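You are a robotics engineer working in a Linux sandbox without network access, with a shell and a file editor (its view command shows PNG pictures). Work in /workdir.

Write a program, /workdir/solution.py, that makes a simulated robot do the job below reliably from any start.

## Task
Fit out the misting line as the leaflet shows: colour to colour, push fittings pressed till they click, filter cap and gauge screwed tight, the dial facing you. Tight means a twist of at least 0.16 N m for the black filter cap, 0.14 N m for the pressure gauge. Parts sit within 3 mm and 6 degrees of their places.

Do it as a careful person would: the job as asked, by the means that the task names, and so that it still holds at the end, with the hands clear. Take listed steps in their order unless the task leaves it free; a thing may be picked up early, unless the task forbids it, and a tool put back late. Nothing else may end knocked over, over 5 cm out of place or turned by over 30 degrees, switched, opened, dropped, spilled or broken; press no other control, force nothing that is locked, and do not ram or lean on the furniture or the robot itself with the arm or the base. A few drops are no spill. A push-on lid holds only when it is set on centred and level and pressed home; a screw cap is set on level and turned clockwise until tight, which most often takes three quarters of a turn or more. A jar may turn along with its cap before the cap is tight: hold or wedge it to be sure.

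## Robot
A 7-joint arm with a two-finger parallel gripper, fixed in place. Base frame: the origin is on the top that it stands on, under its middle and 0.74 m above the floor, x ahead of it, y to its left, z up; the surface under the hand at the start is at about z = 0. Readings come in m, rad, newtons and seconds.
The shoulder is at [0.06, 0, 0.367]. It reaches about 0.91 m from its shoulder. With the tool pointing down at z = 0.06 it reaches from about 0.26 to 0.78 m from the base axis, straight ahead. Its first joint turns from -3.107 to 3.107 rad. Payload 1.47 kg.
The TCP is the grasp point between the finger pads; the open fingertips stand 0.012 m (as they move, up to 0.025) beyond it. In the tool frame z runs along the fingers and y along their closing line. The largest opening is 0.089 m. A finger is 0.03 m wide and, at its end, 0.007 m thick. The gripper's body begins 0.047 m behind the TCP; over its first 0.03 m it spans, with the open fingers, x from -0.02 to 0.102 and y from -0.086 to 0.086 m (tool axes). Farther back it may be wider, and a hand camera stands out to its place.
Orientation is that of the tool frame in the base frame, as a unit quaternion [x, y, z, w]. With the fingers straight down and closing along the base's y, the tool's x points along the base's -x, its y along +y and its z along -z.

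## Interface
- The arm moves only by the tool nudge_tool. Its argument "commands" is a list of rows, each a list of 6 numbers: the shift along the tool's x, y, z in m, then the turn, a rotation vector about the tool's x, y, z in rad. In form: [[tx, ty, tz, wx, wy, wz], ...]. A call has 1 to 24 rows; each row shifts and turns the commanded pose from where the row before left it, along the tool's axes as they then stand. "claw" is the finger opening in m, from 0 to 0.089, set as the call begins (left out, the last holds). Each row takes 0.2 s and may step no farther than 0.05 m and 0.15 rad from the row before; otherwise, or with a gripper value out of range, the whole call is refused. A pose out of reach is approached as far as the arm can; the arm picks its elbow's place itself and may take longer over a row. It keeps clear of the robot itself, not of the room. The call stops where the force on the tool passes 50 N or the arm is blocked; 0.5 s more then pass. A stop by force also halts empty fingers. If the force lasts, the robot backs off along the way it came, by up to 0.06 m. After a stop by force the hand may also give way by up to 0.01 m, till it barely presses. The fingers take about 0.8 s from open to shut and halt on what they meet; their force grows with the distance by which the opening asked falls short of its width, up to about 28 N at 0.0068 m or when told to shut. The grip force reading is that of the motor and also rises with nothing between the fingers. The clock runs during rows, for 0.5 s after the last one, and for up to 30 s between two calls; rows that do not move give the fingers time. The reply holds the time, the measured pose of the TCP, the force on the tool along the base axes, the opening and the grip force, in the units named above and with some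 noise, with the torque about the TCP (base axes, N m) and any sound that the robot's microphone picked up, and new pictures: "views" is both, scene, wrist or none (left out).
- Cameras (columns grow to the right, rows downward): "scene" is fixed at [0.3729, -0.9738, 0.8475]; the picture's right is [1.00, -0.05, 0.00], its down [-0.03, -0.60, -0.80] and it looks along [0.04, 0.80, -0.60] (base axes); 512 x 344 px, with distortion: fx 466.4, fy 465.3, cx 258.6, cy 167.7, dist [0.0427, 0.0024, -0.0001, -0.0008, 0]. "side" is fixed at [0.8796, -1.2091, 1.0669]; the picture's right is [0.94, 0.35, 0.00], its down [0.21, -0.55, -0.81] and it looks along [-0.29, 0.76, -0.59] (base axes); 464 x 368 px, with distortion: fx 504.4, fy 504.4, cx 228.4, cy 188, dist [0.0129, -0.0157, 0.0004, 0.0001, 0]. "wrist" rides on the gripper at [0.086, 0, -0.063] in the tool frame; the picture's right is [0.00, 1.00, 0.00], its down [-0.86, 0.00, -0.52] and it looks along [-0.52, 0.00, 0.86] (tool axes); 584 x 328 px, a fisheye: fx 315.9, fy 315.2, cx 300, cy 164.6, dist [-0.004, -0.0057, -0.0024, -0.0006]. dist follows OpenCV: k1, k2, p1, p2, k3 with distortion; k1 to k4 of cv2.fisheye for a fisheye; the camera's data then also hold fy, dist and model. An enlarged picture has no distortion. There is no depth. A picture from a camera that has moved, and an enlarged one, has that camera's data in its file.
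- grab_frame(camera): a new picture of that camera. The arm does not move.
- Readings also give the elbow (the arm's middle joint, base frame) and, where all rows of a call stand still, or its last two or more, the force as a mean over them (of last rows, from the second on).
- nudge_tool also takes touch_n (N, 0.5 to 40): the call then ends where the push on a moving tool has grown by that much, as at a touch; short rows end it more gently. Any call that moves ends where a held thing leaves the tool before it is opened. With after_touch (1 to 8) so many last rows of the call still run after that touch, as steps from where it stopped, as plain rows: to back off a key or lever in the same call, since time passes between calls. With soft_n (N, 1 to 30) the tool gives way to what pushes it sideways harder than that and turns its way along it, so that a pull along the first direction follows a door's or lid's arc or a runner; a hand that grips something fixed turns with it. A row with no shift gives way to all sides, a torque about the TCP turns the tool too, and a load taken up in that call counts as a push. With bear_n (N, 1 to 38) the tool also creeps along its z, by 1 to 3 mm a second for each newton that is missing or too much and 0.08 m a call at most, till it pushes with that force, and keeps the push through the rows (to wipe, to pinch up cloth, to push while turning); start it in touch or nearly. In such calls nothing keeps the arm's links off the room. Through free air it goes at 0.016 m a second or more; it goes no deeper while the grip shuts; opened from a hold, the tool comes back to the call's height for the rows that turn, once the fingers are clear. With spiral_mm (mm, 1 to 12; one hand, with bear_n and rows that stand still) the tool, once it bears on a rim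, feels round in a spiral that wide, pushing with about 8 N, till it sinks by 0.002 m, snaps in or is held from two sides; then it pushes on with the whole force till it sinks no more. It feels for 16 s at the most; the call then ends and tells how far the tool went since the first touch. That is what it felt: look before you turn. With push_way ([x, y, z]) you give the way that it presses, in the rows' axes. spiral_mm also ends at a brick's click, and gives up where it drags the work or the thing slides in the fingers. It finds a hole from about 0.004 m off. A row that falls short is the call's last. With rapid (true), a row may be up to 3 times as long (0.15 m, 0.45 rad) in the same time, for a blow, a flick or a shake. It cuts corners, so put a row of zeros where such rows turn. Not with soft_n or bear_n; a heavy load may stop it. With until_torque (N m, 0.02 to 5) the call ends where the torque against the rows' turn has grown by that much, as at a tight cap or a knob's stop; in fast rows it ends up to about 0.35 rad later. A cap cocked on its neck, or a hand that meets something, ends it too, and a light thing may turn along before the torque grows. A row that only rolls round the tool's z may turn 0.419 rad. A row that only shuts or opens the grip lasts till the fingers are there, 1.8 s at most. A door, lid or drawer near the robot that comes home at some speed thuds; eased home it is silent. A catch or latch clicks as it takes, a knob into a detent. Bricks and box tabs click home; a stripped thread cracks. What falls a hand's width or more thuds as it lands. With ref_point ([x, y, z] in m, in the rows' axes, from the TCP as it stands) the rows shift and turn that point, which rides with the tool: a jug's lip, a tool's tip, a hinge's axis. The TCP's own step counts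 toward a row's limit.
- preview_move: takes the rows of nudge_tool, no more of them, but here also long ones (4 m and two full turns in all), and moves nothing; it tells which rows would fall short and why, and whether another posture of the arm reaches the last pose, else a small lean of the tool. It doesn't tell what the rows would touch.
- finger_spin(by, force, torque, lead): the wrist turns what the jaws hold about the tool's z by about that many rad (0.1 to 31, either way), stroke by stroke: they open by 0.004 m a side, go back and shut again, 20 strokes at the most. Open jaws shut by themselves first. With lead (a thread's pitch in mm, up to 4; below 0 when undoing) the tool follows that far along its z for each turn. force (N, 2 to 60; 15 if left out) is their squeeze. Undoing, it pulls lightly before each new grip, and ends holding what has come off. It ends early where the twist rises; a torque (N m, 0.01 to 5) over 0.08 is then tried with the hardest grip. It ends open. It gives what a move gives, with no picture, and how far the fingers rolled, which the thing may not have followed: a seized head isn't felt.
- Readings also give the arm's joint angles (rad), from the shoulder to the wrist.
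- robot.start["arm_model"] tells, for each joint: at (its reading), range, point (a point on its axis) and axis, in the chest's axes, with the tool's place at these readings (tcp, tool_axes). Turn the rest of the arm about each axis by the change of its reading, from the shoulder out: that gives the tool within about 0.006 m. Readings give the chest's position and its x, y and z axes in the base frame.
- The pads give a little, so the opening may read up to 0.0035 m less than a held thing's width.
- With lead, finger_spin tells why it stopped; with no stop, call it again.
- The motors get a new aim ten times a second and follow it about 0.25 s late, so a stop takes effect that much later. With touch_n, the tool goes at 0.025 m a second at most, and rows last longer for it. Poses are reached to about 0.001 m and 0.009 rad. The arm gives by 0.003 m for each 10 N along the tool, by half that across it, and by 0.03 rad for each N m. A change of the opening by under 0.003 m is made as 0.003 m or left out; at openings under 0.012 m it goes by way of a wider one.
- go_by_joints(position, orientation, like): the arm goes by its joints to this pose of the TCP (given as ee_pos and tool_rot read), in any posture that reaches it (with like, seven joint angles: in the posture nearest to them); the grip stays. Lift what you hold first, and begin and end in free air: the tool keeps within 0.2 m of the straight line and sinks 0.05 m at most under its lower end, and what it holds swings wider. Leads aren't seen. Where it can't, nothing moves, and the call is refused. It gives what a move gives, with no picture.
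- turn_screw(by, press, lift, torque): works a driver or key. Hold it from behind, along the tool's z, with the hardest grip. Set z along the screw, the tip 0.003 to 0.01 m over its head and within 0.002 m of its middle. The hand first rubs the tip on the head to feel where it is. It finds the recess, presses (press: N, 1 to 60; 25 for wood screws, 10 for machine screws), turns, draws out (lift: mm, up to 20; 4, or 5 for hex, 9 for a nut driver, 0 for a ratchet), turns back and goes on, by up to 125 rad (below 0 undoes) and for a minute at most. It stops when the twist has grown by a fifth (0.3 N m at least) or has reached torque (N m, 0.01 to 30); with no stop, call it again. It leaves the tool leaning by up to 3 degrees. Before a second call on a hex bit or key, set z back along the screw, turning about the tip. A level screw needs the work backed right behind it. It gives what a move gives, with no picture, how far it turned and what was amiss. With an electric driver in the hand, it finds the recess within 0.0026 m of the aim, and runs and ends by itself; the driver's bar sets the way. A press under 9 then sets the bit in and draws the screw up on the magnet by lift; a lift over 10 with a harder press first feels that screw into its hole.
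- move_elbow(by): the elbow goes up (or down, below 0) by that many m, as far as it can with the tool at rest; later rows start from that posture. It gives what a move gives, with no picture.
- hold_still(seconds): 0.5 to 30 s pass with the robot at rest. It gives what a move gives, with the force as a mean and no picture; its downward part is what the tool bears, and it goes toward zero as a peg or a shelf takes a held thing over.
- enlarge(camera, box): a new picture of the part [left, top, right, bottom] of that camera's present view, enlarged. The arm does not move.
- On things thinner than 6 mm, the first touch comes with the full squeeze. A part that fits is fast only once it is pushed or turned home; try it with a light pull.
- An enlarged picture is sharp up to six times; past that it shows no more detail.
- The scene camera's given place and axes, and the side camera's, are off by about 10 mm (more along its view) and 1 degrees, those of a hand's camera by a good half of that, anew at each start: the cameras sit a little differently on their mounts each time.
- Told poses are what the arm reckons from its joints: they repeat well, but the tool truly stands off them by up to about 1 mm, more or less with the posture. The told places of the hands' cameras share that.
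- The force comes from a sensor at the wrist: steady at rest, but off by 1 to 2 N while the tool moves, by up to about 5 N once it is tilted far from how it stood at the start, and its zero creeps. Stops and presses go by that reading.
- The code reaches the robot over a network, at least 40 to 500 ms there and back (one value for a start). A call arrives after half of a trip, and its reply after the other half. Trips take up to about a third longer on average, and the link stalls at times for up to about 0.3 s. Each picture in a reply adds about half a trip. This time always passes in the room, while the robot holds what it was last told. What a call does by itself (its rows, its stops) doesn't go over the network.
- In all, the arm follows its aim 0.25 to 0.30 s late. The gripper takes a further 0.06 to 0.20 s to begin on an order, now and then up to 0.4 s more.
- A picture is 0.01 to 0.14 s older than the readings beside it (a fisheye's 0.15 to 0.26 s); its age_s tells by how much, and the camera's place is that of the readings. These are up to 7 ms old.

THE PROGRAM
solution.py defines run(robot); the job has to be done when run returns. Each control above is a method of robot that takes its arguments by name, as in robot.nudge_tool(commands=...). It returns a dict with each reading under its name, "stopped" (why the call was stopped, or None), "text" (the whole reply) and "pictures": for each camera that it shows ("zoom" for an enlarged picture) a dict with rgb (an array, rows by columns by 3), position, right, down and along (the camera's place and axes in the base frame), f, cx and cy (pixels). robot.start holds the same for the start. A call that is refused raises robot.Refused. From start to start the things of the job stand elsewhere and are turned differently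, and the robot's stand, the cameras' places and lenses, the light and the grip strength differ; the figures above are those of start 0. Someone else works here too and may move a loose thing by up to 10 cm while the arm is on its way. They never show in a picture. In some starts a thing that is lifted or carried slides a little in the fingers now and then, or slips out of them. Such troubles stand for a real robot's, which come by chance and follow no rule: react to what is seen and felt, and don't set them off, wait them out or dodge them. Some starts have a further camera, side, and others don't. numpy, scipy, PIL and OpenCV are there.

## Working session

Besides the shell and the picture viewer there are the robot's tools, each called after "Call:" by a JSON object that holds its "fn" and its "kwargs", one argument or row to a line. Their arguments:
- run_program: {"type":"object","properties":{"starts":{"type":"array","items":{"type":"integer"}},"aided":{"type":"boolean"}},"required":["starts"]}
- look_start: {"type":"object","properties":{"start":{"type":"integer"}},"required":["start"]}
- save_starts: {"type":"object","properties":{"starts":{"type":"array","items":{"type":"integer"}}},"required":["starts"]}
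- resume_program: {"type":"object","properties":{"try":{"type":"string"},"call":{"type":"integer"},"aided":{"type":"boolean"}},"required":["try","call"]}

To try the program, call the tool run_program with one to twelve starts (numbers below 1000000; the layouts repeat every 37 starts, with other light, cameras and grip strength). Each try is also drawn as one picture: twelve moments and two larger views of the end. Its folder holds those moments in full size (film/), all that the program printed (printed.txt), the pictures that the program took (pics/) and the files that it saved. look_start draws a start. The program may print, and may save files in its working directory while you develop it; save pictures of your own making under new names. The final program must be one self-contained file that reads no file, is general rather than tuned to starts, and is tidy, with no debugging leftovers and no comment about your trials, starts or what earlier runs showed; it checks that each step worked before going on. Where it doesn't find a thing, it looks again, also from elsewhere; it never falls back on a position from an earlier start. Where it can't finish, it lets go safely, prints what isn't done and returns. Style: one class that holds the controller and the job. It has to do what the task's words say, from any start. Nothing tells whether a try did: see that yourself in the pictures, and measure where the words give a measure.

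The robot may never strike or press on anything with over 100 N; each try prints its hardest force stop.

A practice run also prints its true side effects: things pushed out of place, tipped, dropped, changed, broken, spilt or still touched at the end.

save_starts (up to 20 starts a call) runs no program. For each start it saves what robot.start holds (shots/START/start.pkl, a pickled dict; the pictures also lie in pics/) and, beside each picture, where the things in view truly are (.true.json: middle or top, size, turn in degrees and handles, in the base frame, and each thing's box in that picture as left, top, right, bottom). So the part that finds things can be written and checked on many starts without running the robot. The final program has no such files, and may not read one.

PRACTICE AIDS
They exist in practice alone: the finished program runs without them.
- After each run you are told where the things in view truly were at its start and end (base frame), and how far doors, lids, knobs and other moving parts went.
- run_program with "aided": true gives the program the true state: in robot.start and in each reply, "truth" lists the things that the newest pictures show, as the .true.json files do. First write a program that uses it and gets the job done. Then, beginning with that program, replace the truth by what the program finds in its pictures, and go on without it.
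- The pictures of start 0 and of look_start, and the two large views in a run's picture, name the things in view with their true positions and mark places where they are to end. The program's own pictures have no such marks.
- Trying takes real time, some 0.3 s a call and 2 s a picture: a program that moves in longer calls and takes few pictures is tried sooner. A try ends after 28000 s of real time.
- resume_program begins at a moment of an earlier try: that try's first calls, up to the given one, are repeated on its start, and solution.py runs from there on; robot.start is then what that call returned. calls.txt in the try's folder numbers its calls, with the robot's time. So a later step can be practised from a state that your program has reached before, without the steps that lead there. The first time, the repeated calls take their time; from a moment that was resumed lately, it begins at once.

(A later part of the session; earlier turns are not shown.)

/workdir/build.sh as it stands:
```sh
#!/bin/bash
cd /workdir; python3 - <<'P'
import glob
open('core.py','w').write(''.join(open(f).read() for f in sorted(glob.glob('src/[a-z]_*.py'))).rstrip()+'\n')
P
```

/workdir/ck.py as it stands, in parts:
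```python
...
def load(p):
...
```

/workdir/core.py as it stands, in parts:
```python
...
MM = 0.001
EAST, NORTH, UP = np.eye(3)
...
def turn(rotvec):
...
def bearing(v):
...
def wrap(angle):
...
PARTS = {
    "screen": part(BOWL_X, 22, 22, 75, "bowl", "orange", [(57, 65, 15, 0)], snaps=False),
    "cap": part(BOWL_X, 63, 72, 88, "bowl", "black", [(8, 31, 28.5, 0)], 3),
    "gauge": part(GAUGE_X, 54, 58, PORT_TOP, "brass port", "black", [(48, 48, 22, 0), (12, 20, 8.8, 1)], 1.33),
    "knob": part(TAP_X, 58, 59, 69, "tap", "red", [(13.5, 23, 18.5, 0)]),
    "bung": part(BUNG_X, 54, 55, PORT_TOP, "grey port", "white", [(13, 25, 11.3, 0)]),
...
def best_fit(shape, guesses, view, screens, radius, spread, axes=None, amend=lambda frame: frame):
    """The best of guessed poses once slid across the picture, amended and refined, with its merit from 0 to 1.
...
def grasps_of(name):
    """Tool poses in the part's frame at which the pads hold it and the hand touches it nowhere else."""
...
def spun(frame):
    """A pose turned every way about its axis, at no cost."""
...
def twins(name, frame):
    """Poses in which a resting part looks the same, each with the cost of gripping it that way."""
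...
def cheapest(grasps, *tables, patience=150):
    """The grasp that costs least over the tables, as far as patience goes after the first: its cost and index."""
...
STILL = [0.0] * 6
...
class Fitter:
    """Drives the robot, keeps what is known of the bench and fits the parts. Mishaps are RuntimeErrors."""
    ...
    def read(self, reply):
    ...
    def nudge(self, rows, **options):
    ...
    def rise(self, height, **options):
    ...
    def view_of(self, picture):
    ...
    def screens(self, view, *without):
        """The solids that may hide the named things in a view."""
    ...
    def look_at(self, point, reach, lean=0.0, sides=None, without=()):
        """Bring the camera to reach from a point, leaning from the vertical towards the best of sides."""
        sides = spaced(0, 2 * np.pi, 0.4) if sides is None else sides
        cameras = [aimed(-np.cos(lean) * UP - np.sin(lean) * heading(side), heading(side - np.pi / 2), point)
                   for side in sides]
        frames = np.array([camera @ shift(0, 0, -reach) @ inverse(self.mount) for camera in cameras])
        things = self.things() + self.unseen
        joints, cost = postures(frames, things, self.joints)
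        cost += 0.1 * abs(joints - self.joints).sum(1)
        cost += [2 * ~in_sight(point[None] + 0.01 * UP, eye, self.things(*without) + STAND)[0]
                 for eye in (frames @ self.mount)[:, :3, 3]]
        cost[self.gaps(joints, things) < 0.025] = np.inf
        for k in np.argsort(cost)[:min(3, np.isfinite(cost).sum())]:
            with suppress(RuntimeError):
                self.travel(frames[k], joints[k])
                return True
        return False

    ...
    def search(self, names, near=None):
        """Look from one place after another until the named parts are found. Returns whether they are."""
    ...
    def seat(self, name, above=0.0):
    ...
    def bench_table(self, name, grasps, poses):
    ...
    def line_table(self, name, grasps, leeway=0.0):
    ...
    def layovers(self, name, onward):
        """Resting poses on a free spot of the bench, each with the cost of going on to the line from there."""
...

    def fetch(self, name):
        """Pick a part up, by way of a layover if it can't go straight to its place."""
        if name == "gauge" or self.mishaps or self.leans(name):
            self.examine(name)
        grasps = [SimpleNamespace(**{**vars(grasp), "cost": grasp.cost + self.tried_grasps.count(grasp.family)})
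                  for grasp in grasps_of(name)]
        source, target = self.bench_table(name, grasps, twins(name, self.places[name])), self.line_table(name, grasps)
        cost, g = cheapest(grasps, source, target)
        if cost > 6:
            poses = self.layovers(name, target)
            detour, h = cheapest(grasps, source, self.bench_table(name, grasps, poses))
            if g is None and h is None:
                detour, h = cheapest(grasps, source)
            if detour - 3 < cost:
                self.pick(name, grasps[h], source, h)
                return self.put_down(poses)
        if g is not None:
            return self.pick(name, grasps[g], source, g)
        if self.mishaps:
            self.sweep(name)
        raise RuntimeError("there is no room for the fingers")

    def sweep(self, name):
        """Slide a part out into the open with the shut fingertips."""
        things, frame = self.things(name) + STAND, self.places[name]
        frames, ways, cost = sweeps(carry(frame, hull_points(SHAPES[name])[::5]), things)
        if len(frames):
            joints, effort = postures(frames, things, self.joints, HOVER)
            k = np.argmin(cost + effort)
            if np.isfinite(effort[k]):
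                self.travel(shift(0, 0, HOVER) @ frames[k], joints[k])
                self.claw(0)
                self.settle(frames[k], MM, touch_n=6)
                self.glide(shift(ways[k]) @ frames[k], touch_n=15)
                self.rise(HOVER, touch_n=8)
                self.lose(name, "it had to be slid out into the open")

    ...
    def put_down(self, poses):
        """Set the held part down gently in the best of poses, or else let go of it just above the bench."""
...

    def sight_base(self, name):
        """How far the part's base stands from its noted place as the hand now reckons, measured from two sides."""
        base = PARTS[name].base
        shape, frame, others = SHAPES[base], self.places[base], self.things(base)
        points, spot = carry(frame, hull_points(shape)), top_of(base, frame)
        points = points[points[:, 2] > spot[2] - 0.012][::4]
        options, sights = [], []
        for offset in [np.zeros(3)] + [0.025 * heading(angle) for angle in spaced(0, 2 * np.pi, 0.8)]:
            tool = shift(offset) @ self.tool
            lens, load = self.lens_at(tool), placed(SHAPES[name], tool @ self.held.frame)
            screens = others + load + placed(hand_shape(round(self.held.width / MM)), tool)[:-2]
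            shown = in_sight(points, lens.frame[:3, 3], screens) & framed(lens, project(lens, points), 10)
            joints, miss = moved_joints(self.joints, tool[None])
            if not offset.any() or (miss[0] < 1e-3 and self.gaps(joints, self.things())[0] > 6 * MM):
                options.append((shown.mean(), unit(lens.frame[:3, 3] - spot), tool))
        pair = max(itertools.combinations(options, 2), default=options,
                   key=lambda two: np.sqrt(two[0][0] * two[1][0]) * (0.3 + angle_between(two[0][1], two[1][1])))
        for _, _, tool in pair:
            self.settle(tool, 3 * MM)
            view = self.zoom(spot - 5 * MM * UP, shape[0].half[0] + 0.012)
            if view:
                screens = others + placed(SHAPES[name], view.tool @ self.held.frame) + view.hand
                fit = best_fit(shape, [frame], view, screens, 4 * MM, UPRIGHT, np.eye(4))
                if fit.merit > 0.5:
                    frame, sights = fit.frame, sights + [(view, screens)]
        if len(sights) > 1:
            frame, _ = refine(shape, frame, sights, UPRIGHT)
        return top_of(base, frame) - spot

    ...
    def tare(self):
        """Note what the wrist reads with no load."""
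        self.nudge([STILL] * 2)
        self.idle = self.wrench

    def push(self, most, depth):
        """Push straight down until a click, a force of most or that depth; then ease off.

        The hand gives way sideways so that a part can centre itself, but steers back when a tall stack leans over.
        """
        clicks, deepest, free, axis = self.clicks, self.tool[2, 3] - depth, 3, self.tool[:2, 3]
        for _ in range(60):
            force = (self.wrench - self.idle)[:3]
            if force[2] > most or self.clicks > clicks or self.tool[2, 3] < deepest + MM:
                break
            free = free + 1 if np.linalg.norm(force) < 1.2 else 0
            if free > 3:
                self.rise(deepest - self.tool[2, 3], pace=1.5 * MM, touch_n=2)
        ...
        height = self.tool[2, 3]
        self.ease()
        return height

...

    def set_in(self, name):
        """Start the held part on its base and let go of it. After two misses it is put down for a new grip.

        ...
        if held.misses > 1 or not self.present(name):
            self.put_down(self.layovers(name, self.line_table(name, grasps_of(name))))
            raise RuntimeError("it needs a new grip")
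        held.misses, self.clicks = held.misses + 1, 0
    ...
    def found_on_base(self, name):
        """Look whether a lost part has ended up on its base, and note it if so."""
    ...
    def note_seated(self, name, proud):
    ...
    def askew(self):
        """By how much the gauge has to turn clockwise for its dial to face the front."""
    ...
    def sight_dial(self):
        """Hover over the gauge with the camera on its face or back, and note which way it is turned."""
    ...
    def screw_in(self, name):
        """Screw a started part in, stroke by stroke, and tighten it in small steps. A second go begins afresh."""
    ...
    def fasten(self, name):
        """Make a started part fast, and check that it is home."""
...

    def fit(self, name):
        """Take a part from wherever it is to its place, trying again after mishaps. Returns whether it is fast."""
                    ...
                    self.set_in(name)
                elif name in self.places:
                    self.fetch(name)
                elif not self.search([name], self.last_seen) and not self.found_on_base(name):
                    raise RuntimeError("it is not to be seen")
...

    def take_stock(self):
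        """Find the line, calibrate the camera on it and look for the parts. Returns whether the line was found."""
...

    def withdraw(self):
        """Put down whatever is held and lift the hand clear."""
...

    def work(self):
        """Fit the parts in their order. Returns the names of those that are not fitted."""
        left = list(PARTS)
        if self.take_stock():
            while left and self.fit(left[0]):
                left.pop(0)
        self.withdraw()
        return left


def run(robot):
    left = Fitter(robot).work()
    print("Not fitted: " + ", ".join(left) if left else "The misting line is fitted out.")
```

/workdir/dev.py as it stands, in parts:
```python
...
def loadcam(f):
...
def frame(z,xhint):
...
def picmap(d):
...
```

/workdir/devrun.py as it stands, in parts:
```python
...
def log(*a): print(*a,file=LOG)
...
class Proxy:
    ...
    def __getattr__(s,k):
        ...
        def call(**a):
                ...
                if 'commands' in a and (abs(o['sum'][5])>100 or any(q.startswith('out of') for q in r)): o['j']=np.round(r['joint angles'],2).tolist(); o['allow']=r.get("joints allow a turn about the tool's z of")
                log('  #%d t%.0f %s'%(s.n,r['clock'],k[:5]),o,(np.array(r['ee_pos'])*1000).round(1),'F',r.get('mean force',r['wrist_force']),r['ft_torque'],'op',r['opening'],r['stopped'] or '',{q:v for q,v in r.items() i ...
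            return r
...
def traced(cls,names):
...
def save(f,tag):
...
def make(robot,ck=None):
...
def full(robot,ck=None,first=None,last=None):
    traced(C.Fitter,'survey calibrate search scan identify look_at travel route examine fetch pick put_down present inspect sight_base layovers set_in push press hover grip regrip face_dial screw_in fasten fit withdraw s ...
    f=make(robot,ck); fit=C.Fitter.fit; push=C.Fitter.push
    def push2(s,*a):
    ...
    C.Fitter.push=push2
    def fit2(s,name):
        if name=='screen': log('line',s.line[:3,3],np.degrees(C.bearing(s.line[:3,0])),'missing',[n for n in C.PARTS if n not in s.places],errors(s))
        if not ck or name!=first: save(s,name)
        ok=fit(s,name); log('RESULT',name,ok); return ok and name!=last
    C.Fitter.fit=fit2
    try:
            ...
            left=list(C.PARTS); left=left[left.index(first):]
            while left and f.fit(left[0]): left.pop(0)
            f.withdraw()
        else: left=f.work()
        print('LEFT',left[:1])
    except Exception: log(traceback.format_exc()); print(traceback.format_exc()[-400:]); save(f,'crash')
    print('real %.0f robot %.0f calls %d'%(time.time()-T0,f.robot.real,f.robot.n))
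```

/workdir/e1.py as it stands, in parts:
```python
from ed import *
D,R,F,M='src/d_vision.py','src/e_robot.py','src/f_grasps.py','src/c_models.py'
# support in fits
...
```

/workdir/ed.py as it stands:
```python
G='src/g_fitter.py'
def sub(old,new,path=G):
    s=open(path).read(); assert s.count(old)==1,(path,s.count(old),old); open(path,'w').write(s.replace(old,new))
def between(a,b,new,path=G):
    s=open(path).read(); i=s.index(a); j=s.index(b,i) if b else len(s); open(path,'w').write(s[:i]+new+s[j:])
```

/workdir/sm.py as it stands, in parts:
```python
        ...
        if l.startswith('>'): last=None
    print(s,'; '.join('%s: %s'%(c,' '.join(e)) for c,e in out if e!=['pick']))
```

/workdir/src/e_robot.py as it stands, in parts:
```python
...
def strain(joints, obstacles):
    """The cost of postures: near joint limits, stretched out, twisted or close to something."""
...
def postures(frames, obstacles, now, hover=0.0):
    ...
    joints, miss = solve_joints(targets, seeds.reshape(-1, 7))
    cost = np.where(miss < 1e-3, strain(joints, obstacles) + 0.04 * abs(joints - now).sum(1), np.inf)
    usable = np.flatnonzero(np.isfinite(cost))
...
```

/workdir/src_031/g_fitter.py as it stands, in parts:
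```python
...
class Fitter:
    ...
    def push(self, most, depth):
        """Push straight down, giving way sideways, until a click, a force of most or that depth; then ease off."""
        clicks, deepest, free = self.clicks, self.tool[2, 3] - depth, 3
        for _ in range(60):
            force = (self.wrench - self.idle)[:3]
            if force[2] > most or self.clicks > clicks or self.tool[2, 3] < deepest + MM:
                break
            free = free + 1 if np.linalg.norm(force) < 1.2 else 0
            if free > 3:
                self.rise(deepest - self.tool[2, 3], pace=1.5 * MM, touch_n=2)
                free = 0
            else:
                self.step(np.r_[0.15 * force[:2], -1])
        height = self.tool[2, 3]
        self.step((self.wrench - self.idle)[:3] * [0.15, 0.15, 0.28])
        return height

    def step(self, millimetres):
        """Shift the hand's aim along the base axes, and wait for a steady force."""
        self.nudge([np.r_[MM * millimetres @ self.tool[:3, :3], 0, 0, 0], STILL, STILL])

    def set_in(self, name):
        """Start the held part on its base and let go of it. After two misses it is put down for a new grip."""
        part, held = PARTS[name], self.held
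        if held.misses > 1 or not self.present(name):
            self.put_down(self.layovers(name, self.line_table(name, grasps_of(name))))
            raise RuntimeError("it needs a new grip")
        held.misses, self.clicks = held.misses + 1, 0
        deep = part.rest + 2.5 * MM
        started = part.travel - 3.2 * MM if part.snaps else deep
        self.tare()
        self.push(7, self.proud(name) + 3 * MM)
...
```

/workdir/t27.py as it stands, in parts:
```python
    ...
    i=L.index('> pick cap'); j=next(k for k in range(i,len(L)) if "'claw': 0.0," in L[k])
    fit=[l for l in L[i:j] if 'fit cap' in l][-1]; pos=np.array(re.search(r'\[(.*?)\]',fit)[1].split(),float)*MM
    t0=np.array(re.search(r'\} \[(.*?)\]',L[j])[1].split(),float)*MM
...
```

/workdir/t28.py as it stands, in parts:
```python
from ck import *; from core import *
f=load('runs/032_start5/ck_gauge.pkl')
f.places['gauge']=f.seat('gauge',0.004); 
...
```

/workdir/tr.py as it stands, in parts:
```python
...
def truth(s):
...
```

```bash
cd /workdir && python3 - <<'P'
from ed import *
sub('''    def fetch(self, name):
        """Pick a part up, by way of a layover if it can't go straight to its place."""
''','''    def fetch(self, name, direct=True):
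        """Pick a part up; it is laid over on a free spot if it can't or shouldn't go straight to its place."""
''')
sub('''        cost, g = cheapest(grasps, source, target)
''','''        cost, g = cheapest(grasps, source, target) if direct else (np.inf, None)
''')
sub('''    def sweep(self, name):''','''    def boxed_in(self, name):
        """Whether a loose part will be much harder to get at once the parts before it are fitted."""
        grasps, costs, places = grasps_of(name), [], self.places
        earlier = itertools.takewhile(lambda other: other != name, PARTS)
        for self.places in ({**places, **{other: self.seat(other) @ turn(np.pi / 2 * UP) for other in earlier}}, places):
            costs.append(cheapest(grasps, self.bench_table(name, grasps, twins(name, places[name])), patience=20)[0])
        return costs[0] >= max(5, costs[1] + 1.5)

    def sweep(self, name):''')
sub('''            self.put_down(self.layovers(name, self.line_table(name, grasps_of(name))))
            raise RuntimeError("it needs a new grip")''','''            self.lay_over(name)
            raise RuntimeError("it needs a new grip")''')
sub('''    def sight_base(self, name):''','''    def lay_over(self, name):
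        self.put_down(self.layovers(name, self.line_table(name, grasps_of(name))))

    def sight_base(self, name):''')
between('''    def fit(self, name):''','''    def take_stock(self):''','''    def advance(self, name):
        """Take a part one stage nearer to its place. Returns True once it is fast."""
        if name in self.fitted:
            self.fasten(name)
            return True
        if self.held:
            self.set_in(name)
        else:
            self.fetch(name)

    def set_aside(self, name):
        """Take a part one stage out of a nook that the work would close. Returns True once it lies free."""
        if self.held:
            self.lay_over(name)
        elif self.boxed_in(name):
            self.fetch(name, direct=False)
        else:
            return True

    def persist(self, stage, name, patience):
        """Repeat a stage until it is through, or too many mishaps have come. A lost part is looked for."""
        self.last_seen, self.mishaps, self.tried_grasps, self.wound = None, 0, [], False
        for _ in range(4 * patience):
            try:
                if self.held or name in self.places:
                    if stage(name):
                        return True
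                elif not self.search([name], self.last_seen) and not self.found_on_base(name):
                    raise RuntimeError("it is not to be seen")
            except (RuntimeError, self.robot.Refused) as mishap:
                print(f"{name}: {mishap}")
                self.mishaps += 1
                if self.mishaps >= patience:
                    break
        self.withdraw()
        return False

''')
between('''    def work(self):''',None,'''    def work(self):
        """Fit the parts in their order, and say how far that went."""
        left = list(PARTS)
        try:
            if self.take_stock():
                for name in left[1:]:
                    self.persist(self.set_aside, name, 4)
                while left and self.persist(self.advance, left[0], 12):
                    left.pop(0)
        finally:
            print("Not fitted: " + ", ".join(left) if left else "The misting line is fitted out.")
            self.withdraw()


def run(robot):
    Fitter(robot).work()
''')
P
./build.sh; cat > t30.py <<'P'
import sys,glob,time; from ck import *; from core import *
import core
seen=set()
for p in sorted(glob.glob('runs/03*/ck_screen.pkl')+glob.glob('runs/029*/ck_screen.pkl'))[::-1]:
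    s=p.split('start')[1].split('/')[0]
    if s in seen or (len(sys.argv)>1 and s not in sys.argv[1:]): continue
    seen.add(s); f=load(p); out=[]; t=time.time()
    for n in list(PARTS)[1:]:
        if n not in f.places: out.append(n+' ?'); continue
        cs=[]; ch=core.cheapest
        def spy(*a,**k): r=ch(*a,**k); cs.append(r[0]); return r
        core.cheapest=spy; b=f.boxed_in(n); core.cheapest=ch
        if cs[0]>3.5: out.append('%s%s %.1f/%.1f'%('*'*int(b),n,*cs))
    print(s,'%.0fs'%(time.time()-t),out,flush=True)
P
(python3 t30.py 15 4 10 17 32 35 2 5 > v/o1.txt &  python3 t30.py 9 12 21 19 23 1 31 34 0 11 > v/o2.txt; wait); cat v/o1.txt v/o2.txt
```

```text
5 14s []
4 13s ['*blue nozzle inf/4.9']
35 9s []
32 9s []
2 9s []
17 27s ['*bung 5.4/3.1']
15 25s ['*bung inf/1.7']
10 10s ['blue nozzle 4.3/3.3']
9 20s ['green valve 5.4/5.5']
23 24s ['gauge 4.7/4.7']
21 9s []
19 23s ['gauge 4.0/4.0']
12 26s ['gauge 4.3/4.3', 'blue valve 3.6/3.7']
1 13s ['yellow nozzle 3.9/2.2']
31 13s ['*yellow nozzle inf/inf']
11 17s ['gauge 4.2/4.2']
0 26s ['gauge 4.5/4.5']
```

```bash
cd /workdir && python3 - <<'P'
from ed import *
between('''    def boxed_in(self, name):''','''    def sweep(self, name):''','''    def pick_cost(self, name):
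        grasps = grasps_of(name)
        return cheapest(grasps, self.bench_table(name, grasps, twins(name, self.places[name])), patience=20)[0]

    def boxed_in(self, name):
        """Whether a loose part will be much harder to get at once the parts before it are fitted."""
        places, earlier = self.places, itertools.takewhile(lambda other: other != name, PARTS)
        self.places = {**places, **{other: self.seat(other) @ turn(np.pi / 2 * UP) for other in earlier}}
        later = self.pick_cost(name)
        self.places = places
        return later >= 5 and later >= self.pick_cost(name) + 1.5

''')
sub('''                    self.persist(self.set_aside, name, 4)
''','''                    if name in self.places:
                        self.persist(self.set_aside, name, 4)
''')
D='devrun.py'
sub("fasten fit withdraw","fasten withdraw",D)
sub("fit=C.Fitter.fit;","fit=C.Fitter.persist;",D)
sub("    def fit2(s,name):\n","    def fit2(s,stage,name,n):\n        if stage.__name__=='set_aside':\n            if name=='cap': save(s,'aside')\n            log('> fit aside',name); return fit(s,stage,name,n)\n        log('> fit',name)\n",D)
sub("ok=fit(s,name)","ok=fit(s,stage,name,n)",D)
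sub("C.Fitter.fit=fit2","C.Fitter.persist=fit2",D)
sub("f.fit(left[0])","f.persist(f.advance,left[0],12)",D)
sub("""        else: left=f.work()
        print('LEFT',left[:1])
""","""            print('LEFT',left[:1])
        else: f.work()
""",D)
sub("                log('  #%d t%.0f %s'","                if k=='nudge_tool' and len(a['commands'])==3 and r['opening']<0.001: o['z']=(C.Rotation.from_quat(r['tool_rot']).as_matrix()[:2,2]*1000).round().astype(int).tolist()\n                log('  #%d t%.0f %s'",D)
sub("if e!=['pick']","if e not in(['pick'],[])",'sm.py')
P
./build.sh; grep -n "CHECKPOINT yellow nozzle" runs/032_start4/log.txt; awk '/CHECKPOINT yellow nozzle/{exit} /REFUSED/{n++} END{print n}' runs/032_start4/log.txt
cat > solution.py <<'P'
import sys; sys.path.insert(0,'/workdir')
from devrun import *
def run(robot): full(robot,'/workdir/runs/032_start4/ck_yellow_nozzle.pkl','yellow nozzle')
P
```

```text
1963:CHECKPOINT yellow nozzle 1043
1
```

Call:
{"fn": "resume_program", "kwargs": {
  "try": "032_start4",
  "call": 1044,
  "aided": true
}}

```text
start 4: the program ran to its end; ended at 1879 s after 177 calls; force stops 1, the hardest at 50 N; side effects: none; picture: runs/033_start4/film.png
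truly, at the start (base frame, m): filter screen middle [0.253, -0.126, 0.033], turned -72.0 degrees; black filter cap middle [0.349, 0.152, 0.016], turned 25.0 degrees; pressure gauge middle [0.506, 0.114, 0.01], turned 54.0 degrees; red tap knob middle [0.214, 0.223, 0.013], turned 90.0 degrees; white bung middle [0.304, 0.28, 0.013], turned -140.0 degrees; blue riser middle [0.438, 0.064, 0.046], turned -44.0 degrees; yellow riser middle [0.474, 0.029, 0.056], turned -44.0 degrees; green riser middle [0.402, 0.098, 0.066], turned -44.0 degrees; blue check valve middle [0.703, -0.15, 0.013], turned 35.0 degrees; yellow check valve middle [0.577, 0.035, 0.013], turned 157.0 degrees; green check valve middle [0.611, -0.088, 0.013], turned -137.0 degrees; blue mist nozzle middle [0.401, -0.151, 0.009], turned 116.0 degrees; yellow mist nozzle middle [0.663, -0.38, 0.009], turned -32.0 degrees; green mist nozzle middle [0.455, -0.265, 0.009], turned -34.0 degrees
truly, at the end (base frame, m): filter screen middle [0.26, 0.069, 0.055], turned -12.0 degrees; black filter cap middle [0.26, 0.069, 0.079], turned -80.0 degrees; pressure gauge middle [0.352, -0.023, 0.089], turned -43.0 degrees; red tap knob middle [0.306, 0.023, 0.071], turned 0.0 degrees; white bung middle [0.511, -0.182, 0.068], turned 145.0 degrees; blue riser middle [0.398, -0.069, 0.09], turned -73.0 degrees; yellow riser middle [0.437, -0.107, 0.1], turned -64.0 degrees; green riser middle [0.476, -0.146, 0.11], turned -90.0 degrees; blue check valve middle [0.398, -0.069, 0.135], turned 44.0 degrees; yellow check valve middle [0.437, -0.107, 0.155], turned 43.0 degrees; green check valve middle [0.476, -0.146, 0.175], turned -88.0 degrees; blue mist nozzle middle [0.398, -0.069, 0.16], turned 142.0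 degrees; yellow mist nozzle middle [0.437, -0.107, 0.18], turned -120.0 degrees; green mist nozzle middle [0.476, -0.146, 0.2], turned -75.0 degrees; riser holder middle [0.467, 0.036, 0.011], turned -44.0 degrees
LEFT []
real 1718 robot 271 calls 1220
```

```bash
cd /workdir && python3 lv.py 33 4 '> push 44' 32 0 | cut -c1-130;  python3 lv.py 33 4 '> push 44' 32 1 | cut -c1-130
```

```text
> push 44 0.01
#1112 n {t2,[0,0,13.7]} [ 438.1 -107.3 225.9] F [-0.3,0.8,-0.1] op 0.0 STOP
#1113 n {[0,0,1],z: [-3,0]} [ 438.3 -107.3 225.9] F [-0.43,0.75,1.75] op 0.0
#1114 n {[0,0,1],z: [0,0]} [ 438.6 -107.3 225.9] F [-0.61,0.79,3.52] op 0.0
#1115 n {[0,-0.1,1],z: [0,-3]} [ 438.5 -106.8 225.8] F [-0.47,0.35,5.17] op 0.0
#1116 n {[0,0,1],z: [3,0]} [ 438.9 -107.5 225.8] F [-0.58,1.0,6.92] op 0.0
#1117 n {[0.4,-0.4,1],z: [4,-2]} [ 438.9 -107.  225.8] F [-0.52,0.42,8.45] op 0.0
#1118 n {[0.1,-0.3,1],z: [5,-3]} [ 439.1 -106.9 225.7] F [-0.61,0.37,9.98] op 0.0
#1119 n {[0,-0.4,1],z: [7,-2]} [ 438.9 -106.9 225.7] F [-0.38,0.48,11.33] op 0.0
#1120 n {[0,-0.3,1],z: [7,-2]} [ 439.1 -106.9 225.7] F [-0.55,0.52,13.09] op 0.0
#1121 n {[0,-0.4,1],z: [8,-4]} [ 439.8 -107.2 225.6] F [-0.74,0.7,14.74] op 0.0
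#1122 n {[0.1,-0.9,1],z: [10,-2]} [ 439.5 -107.1 225.5] F [-0.3,0.59,16.07] op 0.0
#1123 n {[0.1,-0.6,1],z: [12,-5]} [ 438.9 -106.6 225.5] F [-0.31,0.56,16.11] op 0.0
#1124 n {[-0.2,-0.2,1],z: [14,-4]} [ 438.9 -107.1 225.5] F [-0.46,1.01,17.66] op 0.0
#1125 n {[0.2,-0.3,1],z: [14,-7]} [ 439.3 -106.9 225.4] F [-0.67,0.65,19.21] op 0.0
#1126 n {[0,-0.6,1],z: [15,-6]} [ 439.1 -106.8 225.1] F [-0.53,0.62,20.48] op 0.0
#1127 n {[-0.1,-0.4,1],z: [16,-7]} [ 439.4 -106.9 224.8] F [-0.73,0.64,22.18] op 0.0
#1128 n {[0,-0.6,1],z: [18,-6]} [ 439.2 -107.  224.5] F [-0.54,0.71,23.73] op 0.0
#1129 n {[0.1,-0.5,1],z: [18,-6]} [ 439.5 -107.3 224.3] F [-0.56,0.92,25.23] op 0.0
#1130 n {[0.2,-0.7,1],z: [19,-8]} [ 439.2 -106.8 224.1] F [-0.21,0.56,25.43] op 0.0
#1131 n {[-0.1,-0.4,1],z: [22,-8]} [ 439. -107.2 224. ] F [-0.15,0.79,26.96] op 0.0
#1132 n {[0.2,-0.4,1],z: [16,-7]} [ 436.4 -106.3 220.1] F [0.28,0.49,25.76] op 0.0 STOP the force on the tool passed its l{heard: 
#1133 n {[0,0.2,-7.4],z: [19,-8]} [ 437.6 -106.  227.1] F [-0.27,0.66,-0.81] op 0.0
#1134 n {[-0.1,0.4,-20]} [ 436.7 -106.2 247.6] F [-0.1,0.5,-0.9] op 0.0
RESULT yellow nozzle True
> fit green nozzle
CHECKPOINT green nozzle 1134
> fetch green nozzle
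> pick green nozzle
#1135 n {claw: 0.03,[still]} [ 436.7 -106.2 247.4] F [-0.17,0.48,-0.81] op32.
#1136 J [ 469.6 -149.5 356.4] F [0.1,0.2,-0.4] op32.
#1137 J [ 464. -184.1 471.4] F [-0.1,0.5,-0.7] op32.
> push 44 0.01
#1199 n {t2,[0,0,13.5]} [ 476.2 -145.3 245. ] F [-0.3,0.7,0.0] op 0.0 STOP
#1200 n {[0,0,1],z: [-2,1]} [ 476.4 -145.3 244.9] F [-0.41,0.85,1.8] op 0.0
#1201 n {[0,0,1],z: [-2,1]} [ 476.7 -145.3 244.9] F [-1.12,1.18,3.91] op 0.0
#1202 n {[0.1,-0.1,1],z: [-2,1]} [ 476.5 -145.4 244.9] F [-0.85,1.32,5.31] op 0.0
#1203 n {[0.1,0,1],z: [-2,1]} [ 477.6 -145.6 244.8] F [-1.89,1.9,7.5] op 0.0
#1204 n {[0.8,-0.6,1],z: [3,1]} [ 477.2 -145.7 244.8] F [-1.15,2.05,8.46] op 0.0
#1205 n {[0.6,-0.3,1],z: [2,-1]} [ 477.2 -145.2 244.7] F [-1.15,1.59,9.67] op 0.0
#1206 n {[0.3,-0.5,1],z: [4,0]} [ 476.8 -145.5 244.9] F [-0.75,2.37,11.21] op 0.0
#1207 n {[0.4,-0.1,1],z: [5,-3]} [ 476.8 -145.3 244.8] F [-0.86,1.79,12.68] op 0.0
#1208 n {[0.3,-0.2,1],z: [7,-4]} [ 477. -145.2 244.8] F [-1.22,1.85,14.37] op 0.0
#1209 n {[0.3,-0.4,1],z: [8,-2]} [ 476.7 -145.2 244.7] F [-1.01,1.86,15.81] op 0.0
#1210 n {[0.2,-0.2,1],z: [9,-5]} [ 476.8 -145.3 244.5] F [-1.14,2.07,17.05] op 0.0
#1211 n {[0.3,-0.2,1],z: [9,-5]} [ 476.8 -145.3 244.5] F [-1.14,2.04,17.22] op 0.0
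#1212 n {[0.3,-0.2,1],z: [12,-4]} [ 476.2 -145.3 244.2] F [-0.86,2.17,18.6] op 0.0
#1213 n {[0.1,0.1,1],z: [10,-3]} [ 476.9 -145.2 243.6] F [-1.61,2.59,20.58] op 0.0
#1214 n {[0.4,-0.3,1],z: [12,-7]} [ 477.2 -144.7 243.5] F [-1.33,2.17,22.05] op 0.0
#1215 n {[0.2,-0.6,1],z: [13,-5]} [ 476.8 -145.2 243.3] F [-1.28,2.72,23.45] op 0.0
#1216 n {[0.4,-0.2,1],z: [15,-6]} [ 476.7 -144.8 243.3] F [-1.06,2.26,23.56] op 0.0
#1217 n {[0.1,-0.3,1],z: [15,-6]} [ 475.6 -145.1 239.7] F [-0.29,1.54,19.8] op 0.0 {heard: snap}
#1218 n {[0.1,0.1,-5.7],z: [12,-4]} [ 474.6 -144.8 240. ] F [3.01,0.14,9.57] op 0.0
#1219 n {[-0.2,0.1,-20]} [ 470.4 -144.1 252.3] F [-0.4,0.9,-0.7] op 0.0
RESULT green nozzle True
> withdraw
#1220 n {t10,[0.2,-0.1,-100]} [ 470.3 -143.6 353.1] F [-0.5,0.5,-0.8] op 0.0
```

```bash
cd /workdir && python3 - <<'P'
from ed import *
between('''        clicks, deepest, free, axis = self''','''    def set_in(self, name):''','''        clicks, deepest, free = self.clicks, self.tool[2, 3] - depth, 3
        axis, steered = self.tool[:2, 3], np.zeros(2)
        for _ in range(60):
            force = (self.wrench - self.idle)[:3]
            if force[2] > most or self.clicks > clicks or self.tool[2, 3] < deepest + MM:
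                break
            if force[2] < 6:
                axis, steered = self.tool[:2, 3], np.zeros(2)
            free = free + 1 if np.linalg.norm(force) < 1.2 else 0
            if free > 3:
                self.rise(deepest - self.tool[2, 3], pace=1.5 * MM, touch_n=2)
                free = 0
            else:
                sideways = 0.15 * force[:2] + 0.6 * (axis - self.tool[:2, 3]) / MM
                steered = np.zeros(2) if self.step(np.r_[sideways, -1]) else steered + sideways
        height = self.tool[2, 3]
        self.ease(np.r_[-0.6 * steered, 0])
        return height

    def ease(self, millimetres=0):
        """Give way until the hand barely pushes or pulls, and shift it by that much besides."""
        self.nudge([STILL] * 2)
        self.step((self.wrench - self.idle)[:3] * [0.15, 0.15, 0.28] + millimetres)

    def step(self, millimetres):
        """Shift the hand's aim along the base axes and wait for a steady force. Returns why it stopped, if it did."""
        return self.nudge([np.r_[MM * millimetres @ self.tool[:3, :3], 0, 0, 0], STILL, STILL])

''')
sub('''            self.nudge([STILL] * 2)
            self.ease()
        for force''','''            self.ease()
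        for force''')
sub('''            self.nudge([STILL] * 2)
            self.ease()
            proud =''','''            self.ease()
            proud =''')
P
./build.sh; for s in 2 15 17; do echo == $s; grep -n -E "^(> (sight_dial|loosen|face_dial|fasten)|! fasten|    fit gauge)" runs/032_start$s/log.txt | tail -22 | cut -c1-100 | tr '\n' ';'; done
```

```text
== 2
827:    fit gauge m0.80 s0.80 [ 232.8 -114.7   54.3] [ 0.004 -0.004  1.   ];829:! fasten its dial doesn't face the front;831:> fasten gauge;833:> sight_dial;844:    fit gauge m0.81 s0.80 [ 232.8 -114.7   54.1] [ 0.005 -0.006  1.   ];846:> face_dial;847:> loosen gauge;1068:> sight_dial;1080:    fit gauge m0.80 s0.80 [ 232.8 -114.7   54.4] [ 0.006 -0.003  1.   ];1159:> fasten knob;1284:> fasten bung;1398:> fasten blue riser;1497:> fasten yellow riser;1594:> fasten green riser;1708:> fasten blue valve;1815:> fasten yellow valve;1916:> fasten green valve;2040:> fasten blue nozzle;2166:> fasten yellow nozzle;2211:! fasten it isn't home;2213:> fasten yellow nozzle;2324:> fasten green nozzle;== 15
663:> face_dial;664:> loosen gauge;793:> sight_dial;807:    fit gauge m0.80 s0.81 [ 282.8 -114.7   55.3] [ 0.002 -0.007  1.   ];809:! fasten its dial doesn't face the front;811:> fasten gauge;813:> sight_dial;824:    fit gauge m0.80 s0.81 [ 282.7 -114.7   55.6] [ 0.002 -0.008  1.   ];826:> face_dial;827:> loosen gauge;949:> loosen gauge;1076:> sight_dial;1089:    fit gauge m0.81 s0.82 [ 282.9 -114.7   55.2] [ 0.001 -0.006  1.   ];1091:! fasten its dial doesn't face the front;1093:> fasten gauge;1095:> sight_dial;1108:    fit gauge m0.79 s0.80 [ 282.8 -114.8   55.3] [ 0.002 -0.007  1.   ];1110:> face_dial;1111:> loosen gauge;1339:> sight_dial;1353:    fit gauge m0.80 s0.83 [ 282.9 -114.8   55.3] [ 0.003 -0.005  1.   ];1435:>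 fasten knob;== 17
926:> fasten gauge;928:> sight_dial;939:    fit gauge m0.76 s0.77 [281.9  48.5  54.4] [ 0.005 -0.001  1.   ];941:> face_dial;942:> loosen gauge;1177:> sight_dial;1194:    fit gauge m0.65 s0.83 [282.   48.6  54.5] [-0.002 -0.002  1.   ];1274:> fasten knob;1447:> fasten bung;1545:> fasten blue riser;1643:> fasten yellow riser;1746:> fasten green riser;1858:> fasten blue valve;1975:> fasten yellow valve;2077:> fasten green valve;2199:> fasten blue nozzle;2327:> fasten yellow nozzle;2445:> fasten green nozzle;2497:! fasten it isn't home;2499:> fasten green nozzle;2546:! fasten it isn't home;2548:> fasten green nozzle;
```

```bash
cd /workdir && T=1 python3 lv.py 32 2 '> face_dial' 130 | sed -e 's/,j: \[[^]]*\]//; s/,allow: \[[^]]*\]//; s/F \[[^,]*,[^,]*,\([^]]*\)\] \[[^,]*,[^,]*,\([^]]*\)\]/Fz \1 Tz \2/; s/\[ *2[0-9][0-9]\.[0-9 ]* -11[0-9]\.[0-9 ]* /[/' | grep -v -E "^> (grip|regrip|push)|n \{\[still\]\}" | cut -c1-110
```

```text
> face_dial
> loosen gauge
#306 n {claw: 0.06,[still]} [121.3] Fz -0.23 Tz -0.01 op63.6
#307 n {[0,0,0,0,0,1566]} [121. ] Fz 0.0 Tz -0.01 op63.6
#308 n {t6,[0,-0.4,-0.2]} [121.1] Fz -0.1 Tz -0.01 op63.6
#309 n {t6,[0.1,0.3,-0.1]} [121.1] Fz -0.2 Tz -0.02 op63.6
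#310 n {t6,[0.1,0.3,-0.1]} [121.2] Fz 0.0 Tz -0.01 op63.6
#312 n {claw: 0.0,[still]} [120.9] Fz 0.2 Tz -0.01 op18.
#313 n {t6,[0,0,-4]} [120.9] Fz 0.0 Tz 0.0 op18. STOP
#314 n {[0,0,-1.2]} [122.1] Fz -0.12 Tz -0.01 op18.
#315 n {until_torque: 0.2,[0,0,0,0,0,-200]} [122.1] Fz -0.29 Tz -0.02 op
#316 n {t6,[0,0,-4]} [126.3] Fz -0.8 Tz -0.01 op18.
#317 n {[0,0,0,0,0,-848]} [126.3] Fz -0.75 Tz -0.03 op18.
#319 n {t2,[0,0,12]} [121.3] Fz 0.1 Tz -0.04 op18. STOP
#320 n {[0,0.1,1]} [121.3] Fz 4.38 Tz -0.03 op18.
#321 n {[0.1,0,1]} [121.3] Fz 8.69 Tz -0.01 op18.
#322 n {[0.3,-0.1,-2.7]} [122.1] Fz -2.32 Tz -0.02 op18.
#323 n {claw: 0.06,[still]} [121.7] Fz -0.41 Tz -0.02 op63.1
#324 n {[0,0,0,0,0,-1]} [121.7] Fz -0.3 Tz -0.01 op63.1
#325 n {t6,[-0.3,0.2,0.2]} [121.7] Fz -0.4 Tz -0.01 op63.6
#327 n {claw: 0.0,[still]} [121.6] Fz -0.33 Tz -0.02 op18.
#328 n {until_torque: 0.1,[0,0,0.4,0,0,2000]} [121.2] F [-1.69,2.09,-0.06] [-0.03,0.01,-0.05
#329 n {until_torque: 0.1,[0,0,0.3,0,0,1189]} [121. ] Fz -0.3 Tz -0.04 
#330 n {claw: 0.06,[still]} [121.6] Fz -1.09 Tz -0.01 op63.1
#331 n {[0,0,0,0,0,-3143]} [122.1] Fz 0.0 Tz -0.02 op63.1
#332 n {t6,[0,-0.1,0.7]} [120.9] Fz -0.1 Tz -0.02 op63.1
#334 n {claw: 0.0,[still]} [120.9] Fz -0.1 Tz -0.03 op18.
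#335 n {until_torque: 0.1,[0,0,0.4,0,0,2000]} [120.5] Fz -0.3 Tz -0.02
#336 n {until_torque: 0.1,[0,0,0.3,0,0,1190]} [120.2] Fz -2.04 Tz -0.02
#337 n {claw: 0.06,[still]} [118.3] Fz -0.32 Tz -0.02 op63.6
#338 n {[0,0,0,0,0,-3143]} [121.4] Fz -0.2 Tz -0.02 op63.6
#339 n {t6,[-0.1,-0.1,0.7]} [121.3] Fz -0.2 Tz -0.02 op63.6
#340 n {t6,[-0.1,0,0.7]} [120.2] Fz -0.2 Tz -0.01 op63.6
#342 n {claw: 0.0,[still]} [120.1] Fz -0.12 Tz -0.02 op18.
#343 n {until_torque: 0.1,[0,0,0.4,0,0,2000]} [119.7] Fz -0.05 Tz -0.04 op1
#344 n {until_torque: 0.1,[0,0,0.2,0,0,1152]} [119.4] Fz -0.1 Tz -0.04 o
#345 n {claw: 0.06,[still]} [119.7] Fz -0.2 Tz -0.01 op64.3
#346 n {[0,0,0,0,0,-3147]} [120.2] Fz -0.1 Tz -0.03 op64.3
#347 n {t6,[-0.1,-0.3,0.4]} [119.2] Fz -0.2 Tz -0.01 op64.3
#349 n {claw: 0.0,[still]} [119.2] Fz -0.12 Tz 0.0 op18.
#350 n {until_torque: 0.1,[0,0,0.4,0,0,2000]} [118.8] Fz 0.04 Tz 0.0 op1
#351 n {until_torque: 0.1,[0,0,0.2,0,0,1002]} [118.4] Fz -0.03 Tz -0.04 o
#352 n {claw: 0.06,[still]} [119.6] Fz -1.17 Tz -0.01 op63.6
#353 n {[0,0,0,0,0,-3143]} [119.3] Fz 0.1 Tz -0.01 op63.6
#354 n {t6,[0.1,-0.2,0.3]} [119.3] Fz 0.0 Tz -0.01 op63.6
#355 n {t6,[0.1,-0.1,0.3]} [119.3] Fz 0.1 Tz -0.02 op63.6
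#356 n {t6,[-0.3,0.2,0.3]} [118.5] Fz -0.1 Tz -0.02 op63.6
#358 n {claw: 0.0,[still]} [118.5] Fz -0.05 Tz -0.01 op18.
#359 n {until_torque: 0.1,[0,0,0.4,0,0,2000]} [118.2] Fz -0.22 Tz 0.02 o
#360 n {until_torque: 0.1,[0,0,0.2,0,0,1146]} [118. ] Fz 0.05 Tz -0.06 
#361 n {claw: 0.06,[still]} [119. ] Fz -1.03 Tz -0.02 op63.6
#362 n {[0,0,0,0,0,-3146]} [118.5] Fz 0.0 Tz -0.01 op63.6
#363 n {t6,[-0.1,0.3,0.2]} [118.3] Fz 0.0 Tz -0.02 op63.6
#364 n {t6,[0.3,-0.1,0.1]} [118.4] Fz -0.2 Tz -0.01 op63.6
#365 n {t6,[-0.1,0.3,0.2]} [118.4] Fz -0.1 Tz -0.01 op63.6
#367 n {claw: 0.0,[still]} [118.2] Fz 0.11 Tz -0.04 op18.
#368 n {until_torque: 0.1,[0,0,0.4,0,0,2000]} [118. ] Fz 0.42 Tz 0.01 
#369 n {until_torque: 0.1,[0,0,0.2,0,0,996]} [117.8] Fz 0.37 Tz -0.05 op1
#370 n {claw: 0.06,[still]} [117.8] Fz -0.17 Tz -0.01 op63.6
#371 n {[0,0,0,0,0,-3146]} [118.3] Fz -0.1 Tz -0.02 op63.6
#372 n {t6,[0.2,-0.1,0.5]} [117.1] Fz 0.0 Tz -0.01 op63.6
#374 n {claw: 0.0,[still]} [117. ] Fz -0.05 Tz -0.02 op18.
#375 n {until_torque: 0.1,[0,0,0.4,0,0,2000]} [117. ] Fz 0.4 Tz -0.15 op1
#376 n {[0,0,0,0,0,40]} [117. ] Fz 0.09 Tz 0.11 op18.
#377 n {[0,0,0,0,0,40]} [117. ] Fz 0.17 Tz 0.13 op18.
#378 n {[0,0,0,0,0,40]} [117. ] Fz -0.14 Tz 0.14 op18.
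#379 n {[0,0,0,0,0,40]} [117. ] Fz -0.07 Tz 0.19 op18.
#380 n {[0,0,0,0,0,15]} [117. ] Fz -0.13 Tz 0.17 op18.
#381 n {[0,0,0,0,0,40]} [117. ] Fz -0.1 Tz 0.19 op18.
#382 n {[0,0,0,0,0,15]} [117. ] Fz -0.11 Tz 0.2 op18.
#383 n {[0,0,0,0,0,15]} [117. ] Fz -0.14 Tz 0.21 op18.
#384 n {[0,0,0,0,0,15]} [117. ] Fz 0.0 Tz 0.22 op18.
#385 n {[0,0,0,0,0,15]} [117. ] Fz 0.03 Tz 0.23 op18.
#386 n {[0,0,0,0,0,15]} [117. ] Fz 0.03 Tz 0.23 op18.
#387 n {[0,0,0,0,0,15]} [117. ] Fz -0.04 Tz 0.23 op18.
#388 n {[0,0,0,0,0,15]} [117. ] Fz -0.09 Tz 0.24 op18.
#389 n {[0,0,0,0,0,15]} [117. ] Fz -0.2 Tz 0.23 op18.
#390 n {[0,0,0,0,0,15]} [117. ] Fz -0.19 Tz 0.43 op18.
#391 n {claw: 0.06,[still]} [117. ] Fz -0.11 Tz -0.02 op63.6
#392 n {[-0.2,0.1,-40]} [157.5] Fz 0.1 Tz -0.02 op63.6
> press gauge 6
> hover gauge 0.09 0
#393 n {[-0.1,0.1,-20]} [177.3] Fz -0.5 Tz -0.02 op63.6
#394 J [ 436.9 -216.6 441. ] Fz -3.3 Tz -0.1 op63.6
#395 J [ 429.3 -240.4 785.6] Fz -3.9 Tz 0.08 op63.6
#396 J [ 416. -165.3 942.9] Fz -4.0 Tz 0.27 op63.6
#397 J [ 308.7 -183.8 1059.4] Fz -3.5 Tz 0.2 op63.6
#398 J [ 199.4 -289. 1057.4] Fz -2.8 Tz -0.22 op63.6
#399 J [ 180.9 -394.6 933.2] Fz -3.3 Tz -0.42 op63.6
#400 J [ 268.7 -399.1 765.6] Fz -2.8 Tz -0.16 op63.6
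#401 J [ 344.5 -324.7 433.4] Fz -2.0 Tz -0.11 op63.6
#402 J [192.1] Fz -0.1 Tz -0.01 op63.6
#403 n {[-0.2,-0.4,-0.2]} [192.4] Fz -0.2 Tz -0.01 op63.6
#404 n {claw: 0.0,[still]} [192.4] Fz -0.18 Tz -0.01 op 0.0
#405 n {t6,[0.2,0.3,39.8]} [152.8] Fz 0.1 Tz 0.0 op 0.0
#406 n {t6,[-0.2,0.2,0.1]} [153.2] Fz 0.0 Tz -0.02 op 0.0
#407 n {t6,[0.2,0,0.3]} [153.2] Fz 0.1 Tz -0.02 op 0.0
#409 n {t2,[0,0,10]} [148.5] Fz 0.2 Tz -0.01 op 0.0 STOP
#410 n {[0,0,1]} [148.4] Fz 3.48 Tz -0.01 op 0.0
#411 n {[0.1,0,1]} [148.4] Fz 7.06 Tz -0.01 op 0.0
#412 n {[0.2,0.1,-2]} [148.5] Fz 0.32 Tz -0.01 op 0.0
#413 n {[0,0,-20]} [168.4] Fz -0.1 Tz -0.02 op 0.0
```

```bash
cd /workdir && ls runs/032_start2/pics | head -5; python3 - <<'P'
import re,json,glob,os
from dev import picmap
for s in (2,15,17):
    d='runs/032_start%d'%s; P=picmap(d); L=open(d+'/log.txt').read().split('\n'); out=[]
    i=L.index('> fasten gauge'); j=L.index('RESULT gauge True')
    for l in L[i:j]:
        m=re.match(r'\s+#(\d+) enl',l)
        if m:
            p=P[int(m[1])]+'.true.json'
            if os.path.exists(p): out+=[(m[1],t['yaw'],t['centre'][2]) for t in json.load(open(p))['things'] if 'gauge' in t['name']]
            else: out.append(m[1])
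        if l.startswith('! fasten'): out.append(l[9:20])
    print(s,out)
P
```

```text
000_scene.json
000_scene.png
000_side.json
000_side.png
000_wrist.json
2 ['305', '419', 'its dial do', '425', '601']
15 ['304', '400', 'its dial do', '406', '597', 'its dial do', '605', '784']
17 ['347', 'the hand ha', '374', '477', 'its dial do', '483', '673']
```

```bash
cd /workdir && cat > t31.py <<'P'
import re,sys,glob; from ck import *; from core import *; from dev import picmap,loadcam
for d in sys.argv[1:]:
    P=picmap(d); L=open(d+'/log.txt').read().split('\n'); out=[]
    if 'RESULT gauge True' not in L: continue
    f=load(d+'/ck_gauge.pkl'); f.opening=WIDE; f.places.pop('gauge',None)
    i=L.index('> fasten gauge'); j=L.index('RESULT gauge True'); rolls=[]
    for k in range(i,j):
        l=L[k]; m=re.match(r'\s+#(\d+) enl',l)
        if m:
            v=f.view_of(loadcam(P[int(m[1])])); z=float(re.search(r'\[(.*?)\]',L[k+1])[1].split()[2])*MM
            fr=f.seat('gauge',z-0.054)
            fit=best_fit(SHAPES['gauge'],[g for g,_ in spun(fr)],v,f.screens(v),3*MM,STANDING,np.eye(4))
            a=wrap(2*(bearing(fit.frame[:3,0])-bearing(f.line[:3,1])))/2
            out.append('%.1f'%np.degrees(a))
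        if l.startswith('! fasten'): out.append('!'+l[9:16])
        if l.startswith('> loosen'): out.append('L')
    print(d[5:],' '.join(out),flush=True)
P
python3 t31.py runs/032_start* runs/031_start* runs/033_start4
```

```text
032_start10 -59.9 L -0.4
032_start15 -60.1 L -14.6 !its dia -14.6 L L -15.0 !its dia -15.1 L -0.6
032_start17 -45.3 L L !the han -16.6 L -14.3 !its dia -14.3 L 0.1
032_start2 -59.6 L -14.6 !its dia -14.6 L -0.4
032_start32 -44.4 L -0.8
032_start35 60.5 L -0.1
032_start4 -60.5 L 0.3
032_start9 -29.2 L -0.1
031_start1 -45.1 L -0.6
031_start12 -45.4 L -0.4
031_start19 -60.2 L -0.2
031_start21 30.0 L -0.6
031_start23 -60.3 L -0.3
031_start35 60.5 L -0.8
```

```bash
cd /workdir && cat > t32.py <<'P'
import re,sys
for d in sys.argv[1:]:
    L=open(d+'/log.txt').read().split('\n')
    if 'RESULT gauge True' not in L: continue
    i=L.index('> fasten gauge'); j=L.index('RESULT gauge True'); out=[]; print(d)
    for l in L[i:j]:
        if l.startswith('> push 7'): out=['push']
        m=re.search(r"'sum': \[(.*?)\].*?\} \[(.*?)\] F \[(.*?)\] \[(.*?)\]",l)
        if m and out:
            s=[float(x) for x in m[1].split(',')]; tz=m[4].split(',')[2].strip(); z=m[2].split()[2]
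            if len(out)<6 and s[5]==0 and abs(s[2])>0.5 and 'touch_n\': 6' not in l: out.append('z%s/%s'%(z,m[3].split(',')[2].strip()))
            if 0<s[5]<100: out.append('%d:%s'%(s[5],tz))
            elif s[5]>0 and 'stopped' in l: out.append('STOP'+tz)
        if l.startswith('> press'): print('  ',' '.join(out)); out=[]
P
python3 t32.py runs/032_start{2,15,17,9,4}
```

```text
runs/032_start2
   push z121.3/0.1 z121.3/4.38 z121.3/8.69 z122.1/-2.32 STOP-0.15 40:0.11 40:0.13 40:0.14 40:0.19 15:0.17 40:0.19 15:0.2 15:0.21 15:0.22 15:0.23 15:0.23 15:0.23 15:0.24 15:0.23 15:0.43
   push z121.2/0.3 z121.2/3.05 z121.2/6.96 z121.2/-0.25 STOP-0.12 40:0.12 40:0.13 40:0.14 40:0.16 40:0.19 15:0.21 15:0.22 15:0.22 15:0.22 15:0.23 15:0.23 15:0.24 15:0.23 15:0.05 40:0.32
runs/032_start15
   push z120.9/0.6 z120.9/3.58 z120.7/7.09 z120.7/10.18 z120.8/0.86 STOP-0.02 40:0.08 40:-0.06 40:0.02 40:0.21 40:0.15 40:0.25 15:-0.01 40:0.24 15:0.23 15:0.15 40:0.78
   push z121.6/0.6 z121.6/3.4 z121.5/6.36 z121.5/8.81 z121.6/1.38 STOP-0.01 40:0.14 40:0.17 40:0.2 15:0.2 15:0.06 40:0.23 15:0.24 15:0.21 15:0.24 15:0.24 15:0.18 40:0.19 40:0.23 15:0.48
   push z122.1/0.2 z122.1/3.77 z122.1/7.52 z122.1/0.4 STOP-0.13 40:0.17 40:0.19 40:0.21 40:0.23 15:0.24 15:0.24 15:0.25 15:0.23 15:0.24 15:0.25 15:0.26 15:0.26 15:0.37
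runs/032_start17
   push z121.1/1.9 z121./4.21 z121.1/8.95 z121.5/-0.34 STOP-0.13 40:0.11 40:0.14 40:0.16 40:0.18 40:0.2 15:0.19 40:0.2 15:0.24 15:0.21 15:0.24 15:0.21 15:0.15 40:0.33
   push z123.6/-1.0 z123.6/-1.05 z122.3/-0.76 z121.4/-0.24 z121.4/3.1 STOP-0.14 40:0.15 40:0.15 40:0.19 40:0.19 40:0.22 15:0.24 15:0.25 15:0.25 15:0.24 15:0.23 15:0.25 15:0.23 15:0.23 15:0.63
runs/032_start9
   push z121.6/0.7 z121.6/3.84 z121.6/7.12 z121.6/0.67 STOP-0.12 40:0.16 40:0.17 40:0.19 40:0.22 15:0.24 15:0.24 15:0.26 15:0.23 15:0.26 15:0.25 15:0.24 15:0.25 15:0.24 15:0.44
runs/032_start4
   push z121.7/-0.2 z121.7/2.62 z121.7/5.46 z121.7/8.64 z121.7/-1.12 STOP-0.14 40:0.15 40:0.16 40:0.18 40:0.19 40:0.23 15:0.24 15:0.25 15:0.24 15:0.26 15:0.24 15:0.25 15:0.22 15:0.33
```

```bash
cd /workdir && grep -n "CHECKPOINT knob" runs/032_start2/log.txt; awk '/CHECKPOINT knob/{exit} /REFUSED/{n++} END{print n+0}' runs/032_start2/log.txt
python3 - <<'P'
from ed import *
sub("strain(joints, obstacles) + 0.04 * abs(joints - now).sum(1)","strain(joints, obstacles) + 0.1 * abs(joints - now).sum(1)",'src/e_robot.py')
sub("        cost += 0.1 * abs(joints - self.joints).sum(1)\n","        cost += 0.04 * abs(joints - self.joints).sum(1)\n")
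P
./build.sh
cat > solution.py <<'P'
import sys; sys.path.insert(0,'/workdir')
from devrun import *
def run(robot):
    traced(C.Fitter,'hover grip regrip face_dial screw_in sight_dial loosen restart'.split())
    f=make(robot,'/workdir/runs/032_start2/ck_knob.pkl')
    rs=C.Fitter.restart
    def restart(s): print('  entry %.1f'%np.degrees(s.askew())); rs(s)
    C.Fitter.restart=restart
    for a in (0.07,-0.07,0.14,-0.02,0.02):
        f.dial_allowance=a
        try:
            f.screw_in('gauge'); f.note_seated('gauge',0); f.sight_dial()
            print(round(np.degrees(a),1),'->',round(np.degrees(f.askew()),1),f.robot.truth['gauge']['yaw'])
        except RuntimeError as e: print(a,e)
P
```

```text
1085:CHECKPOINT knob 601
1
```

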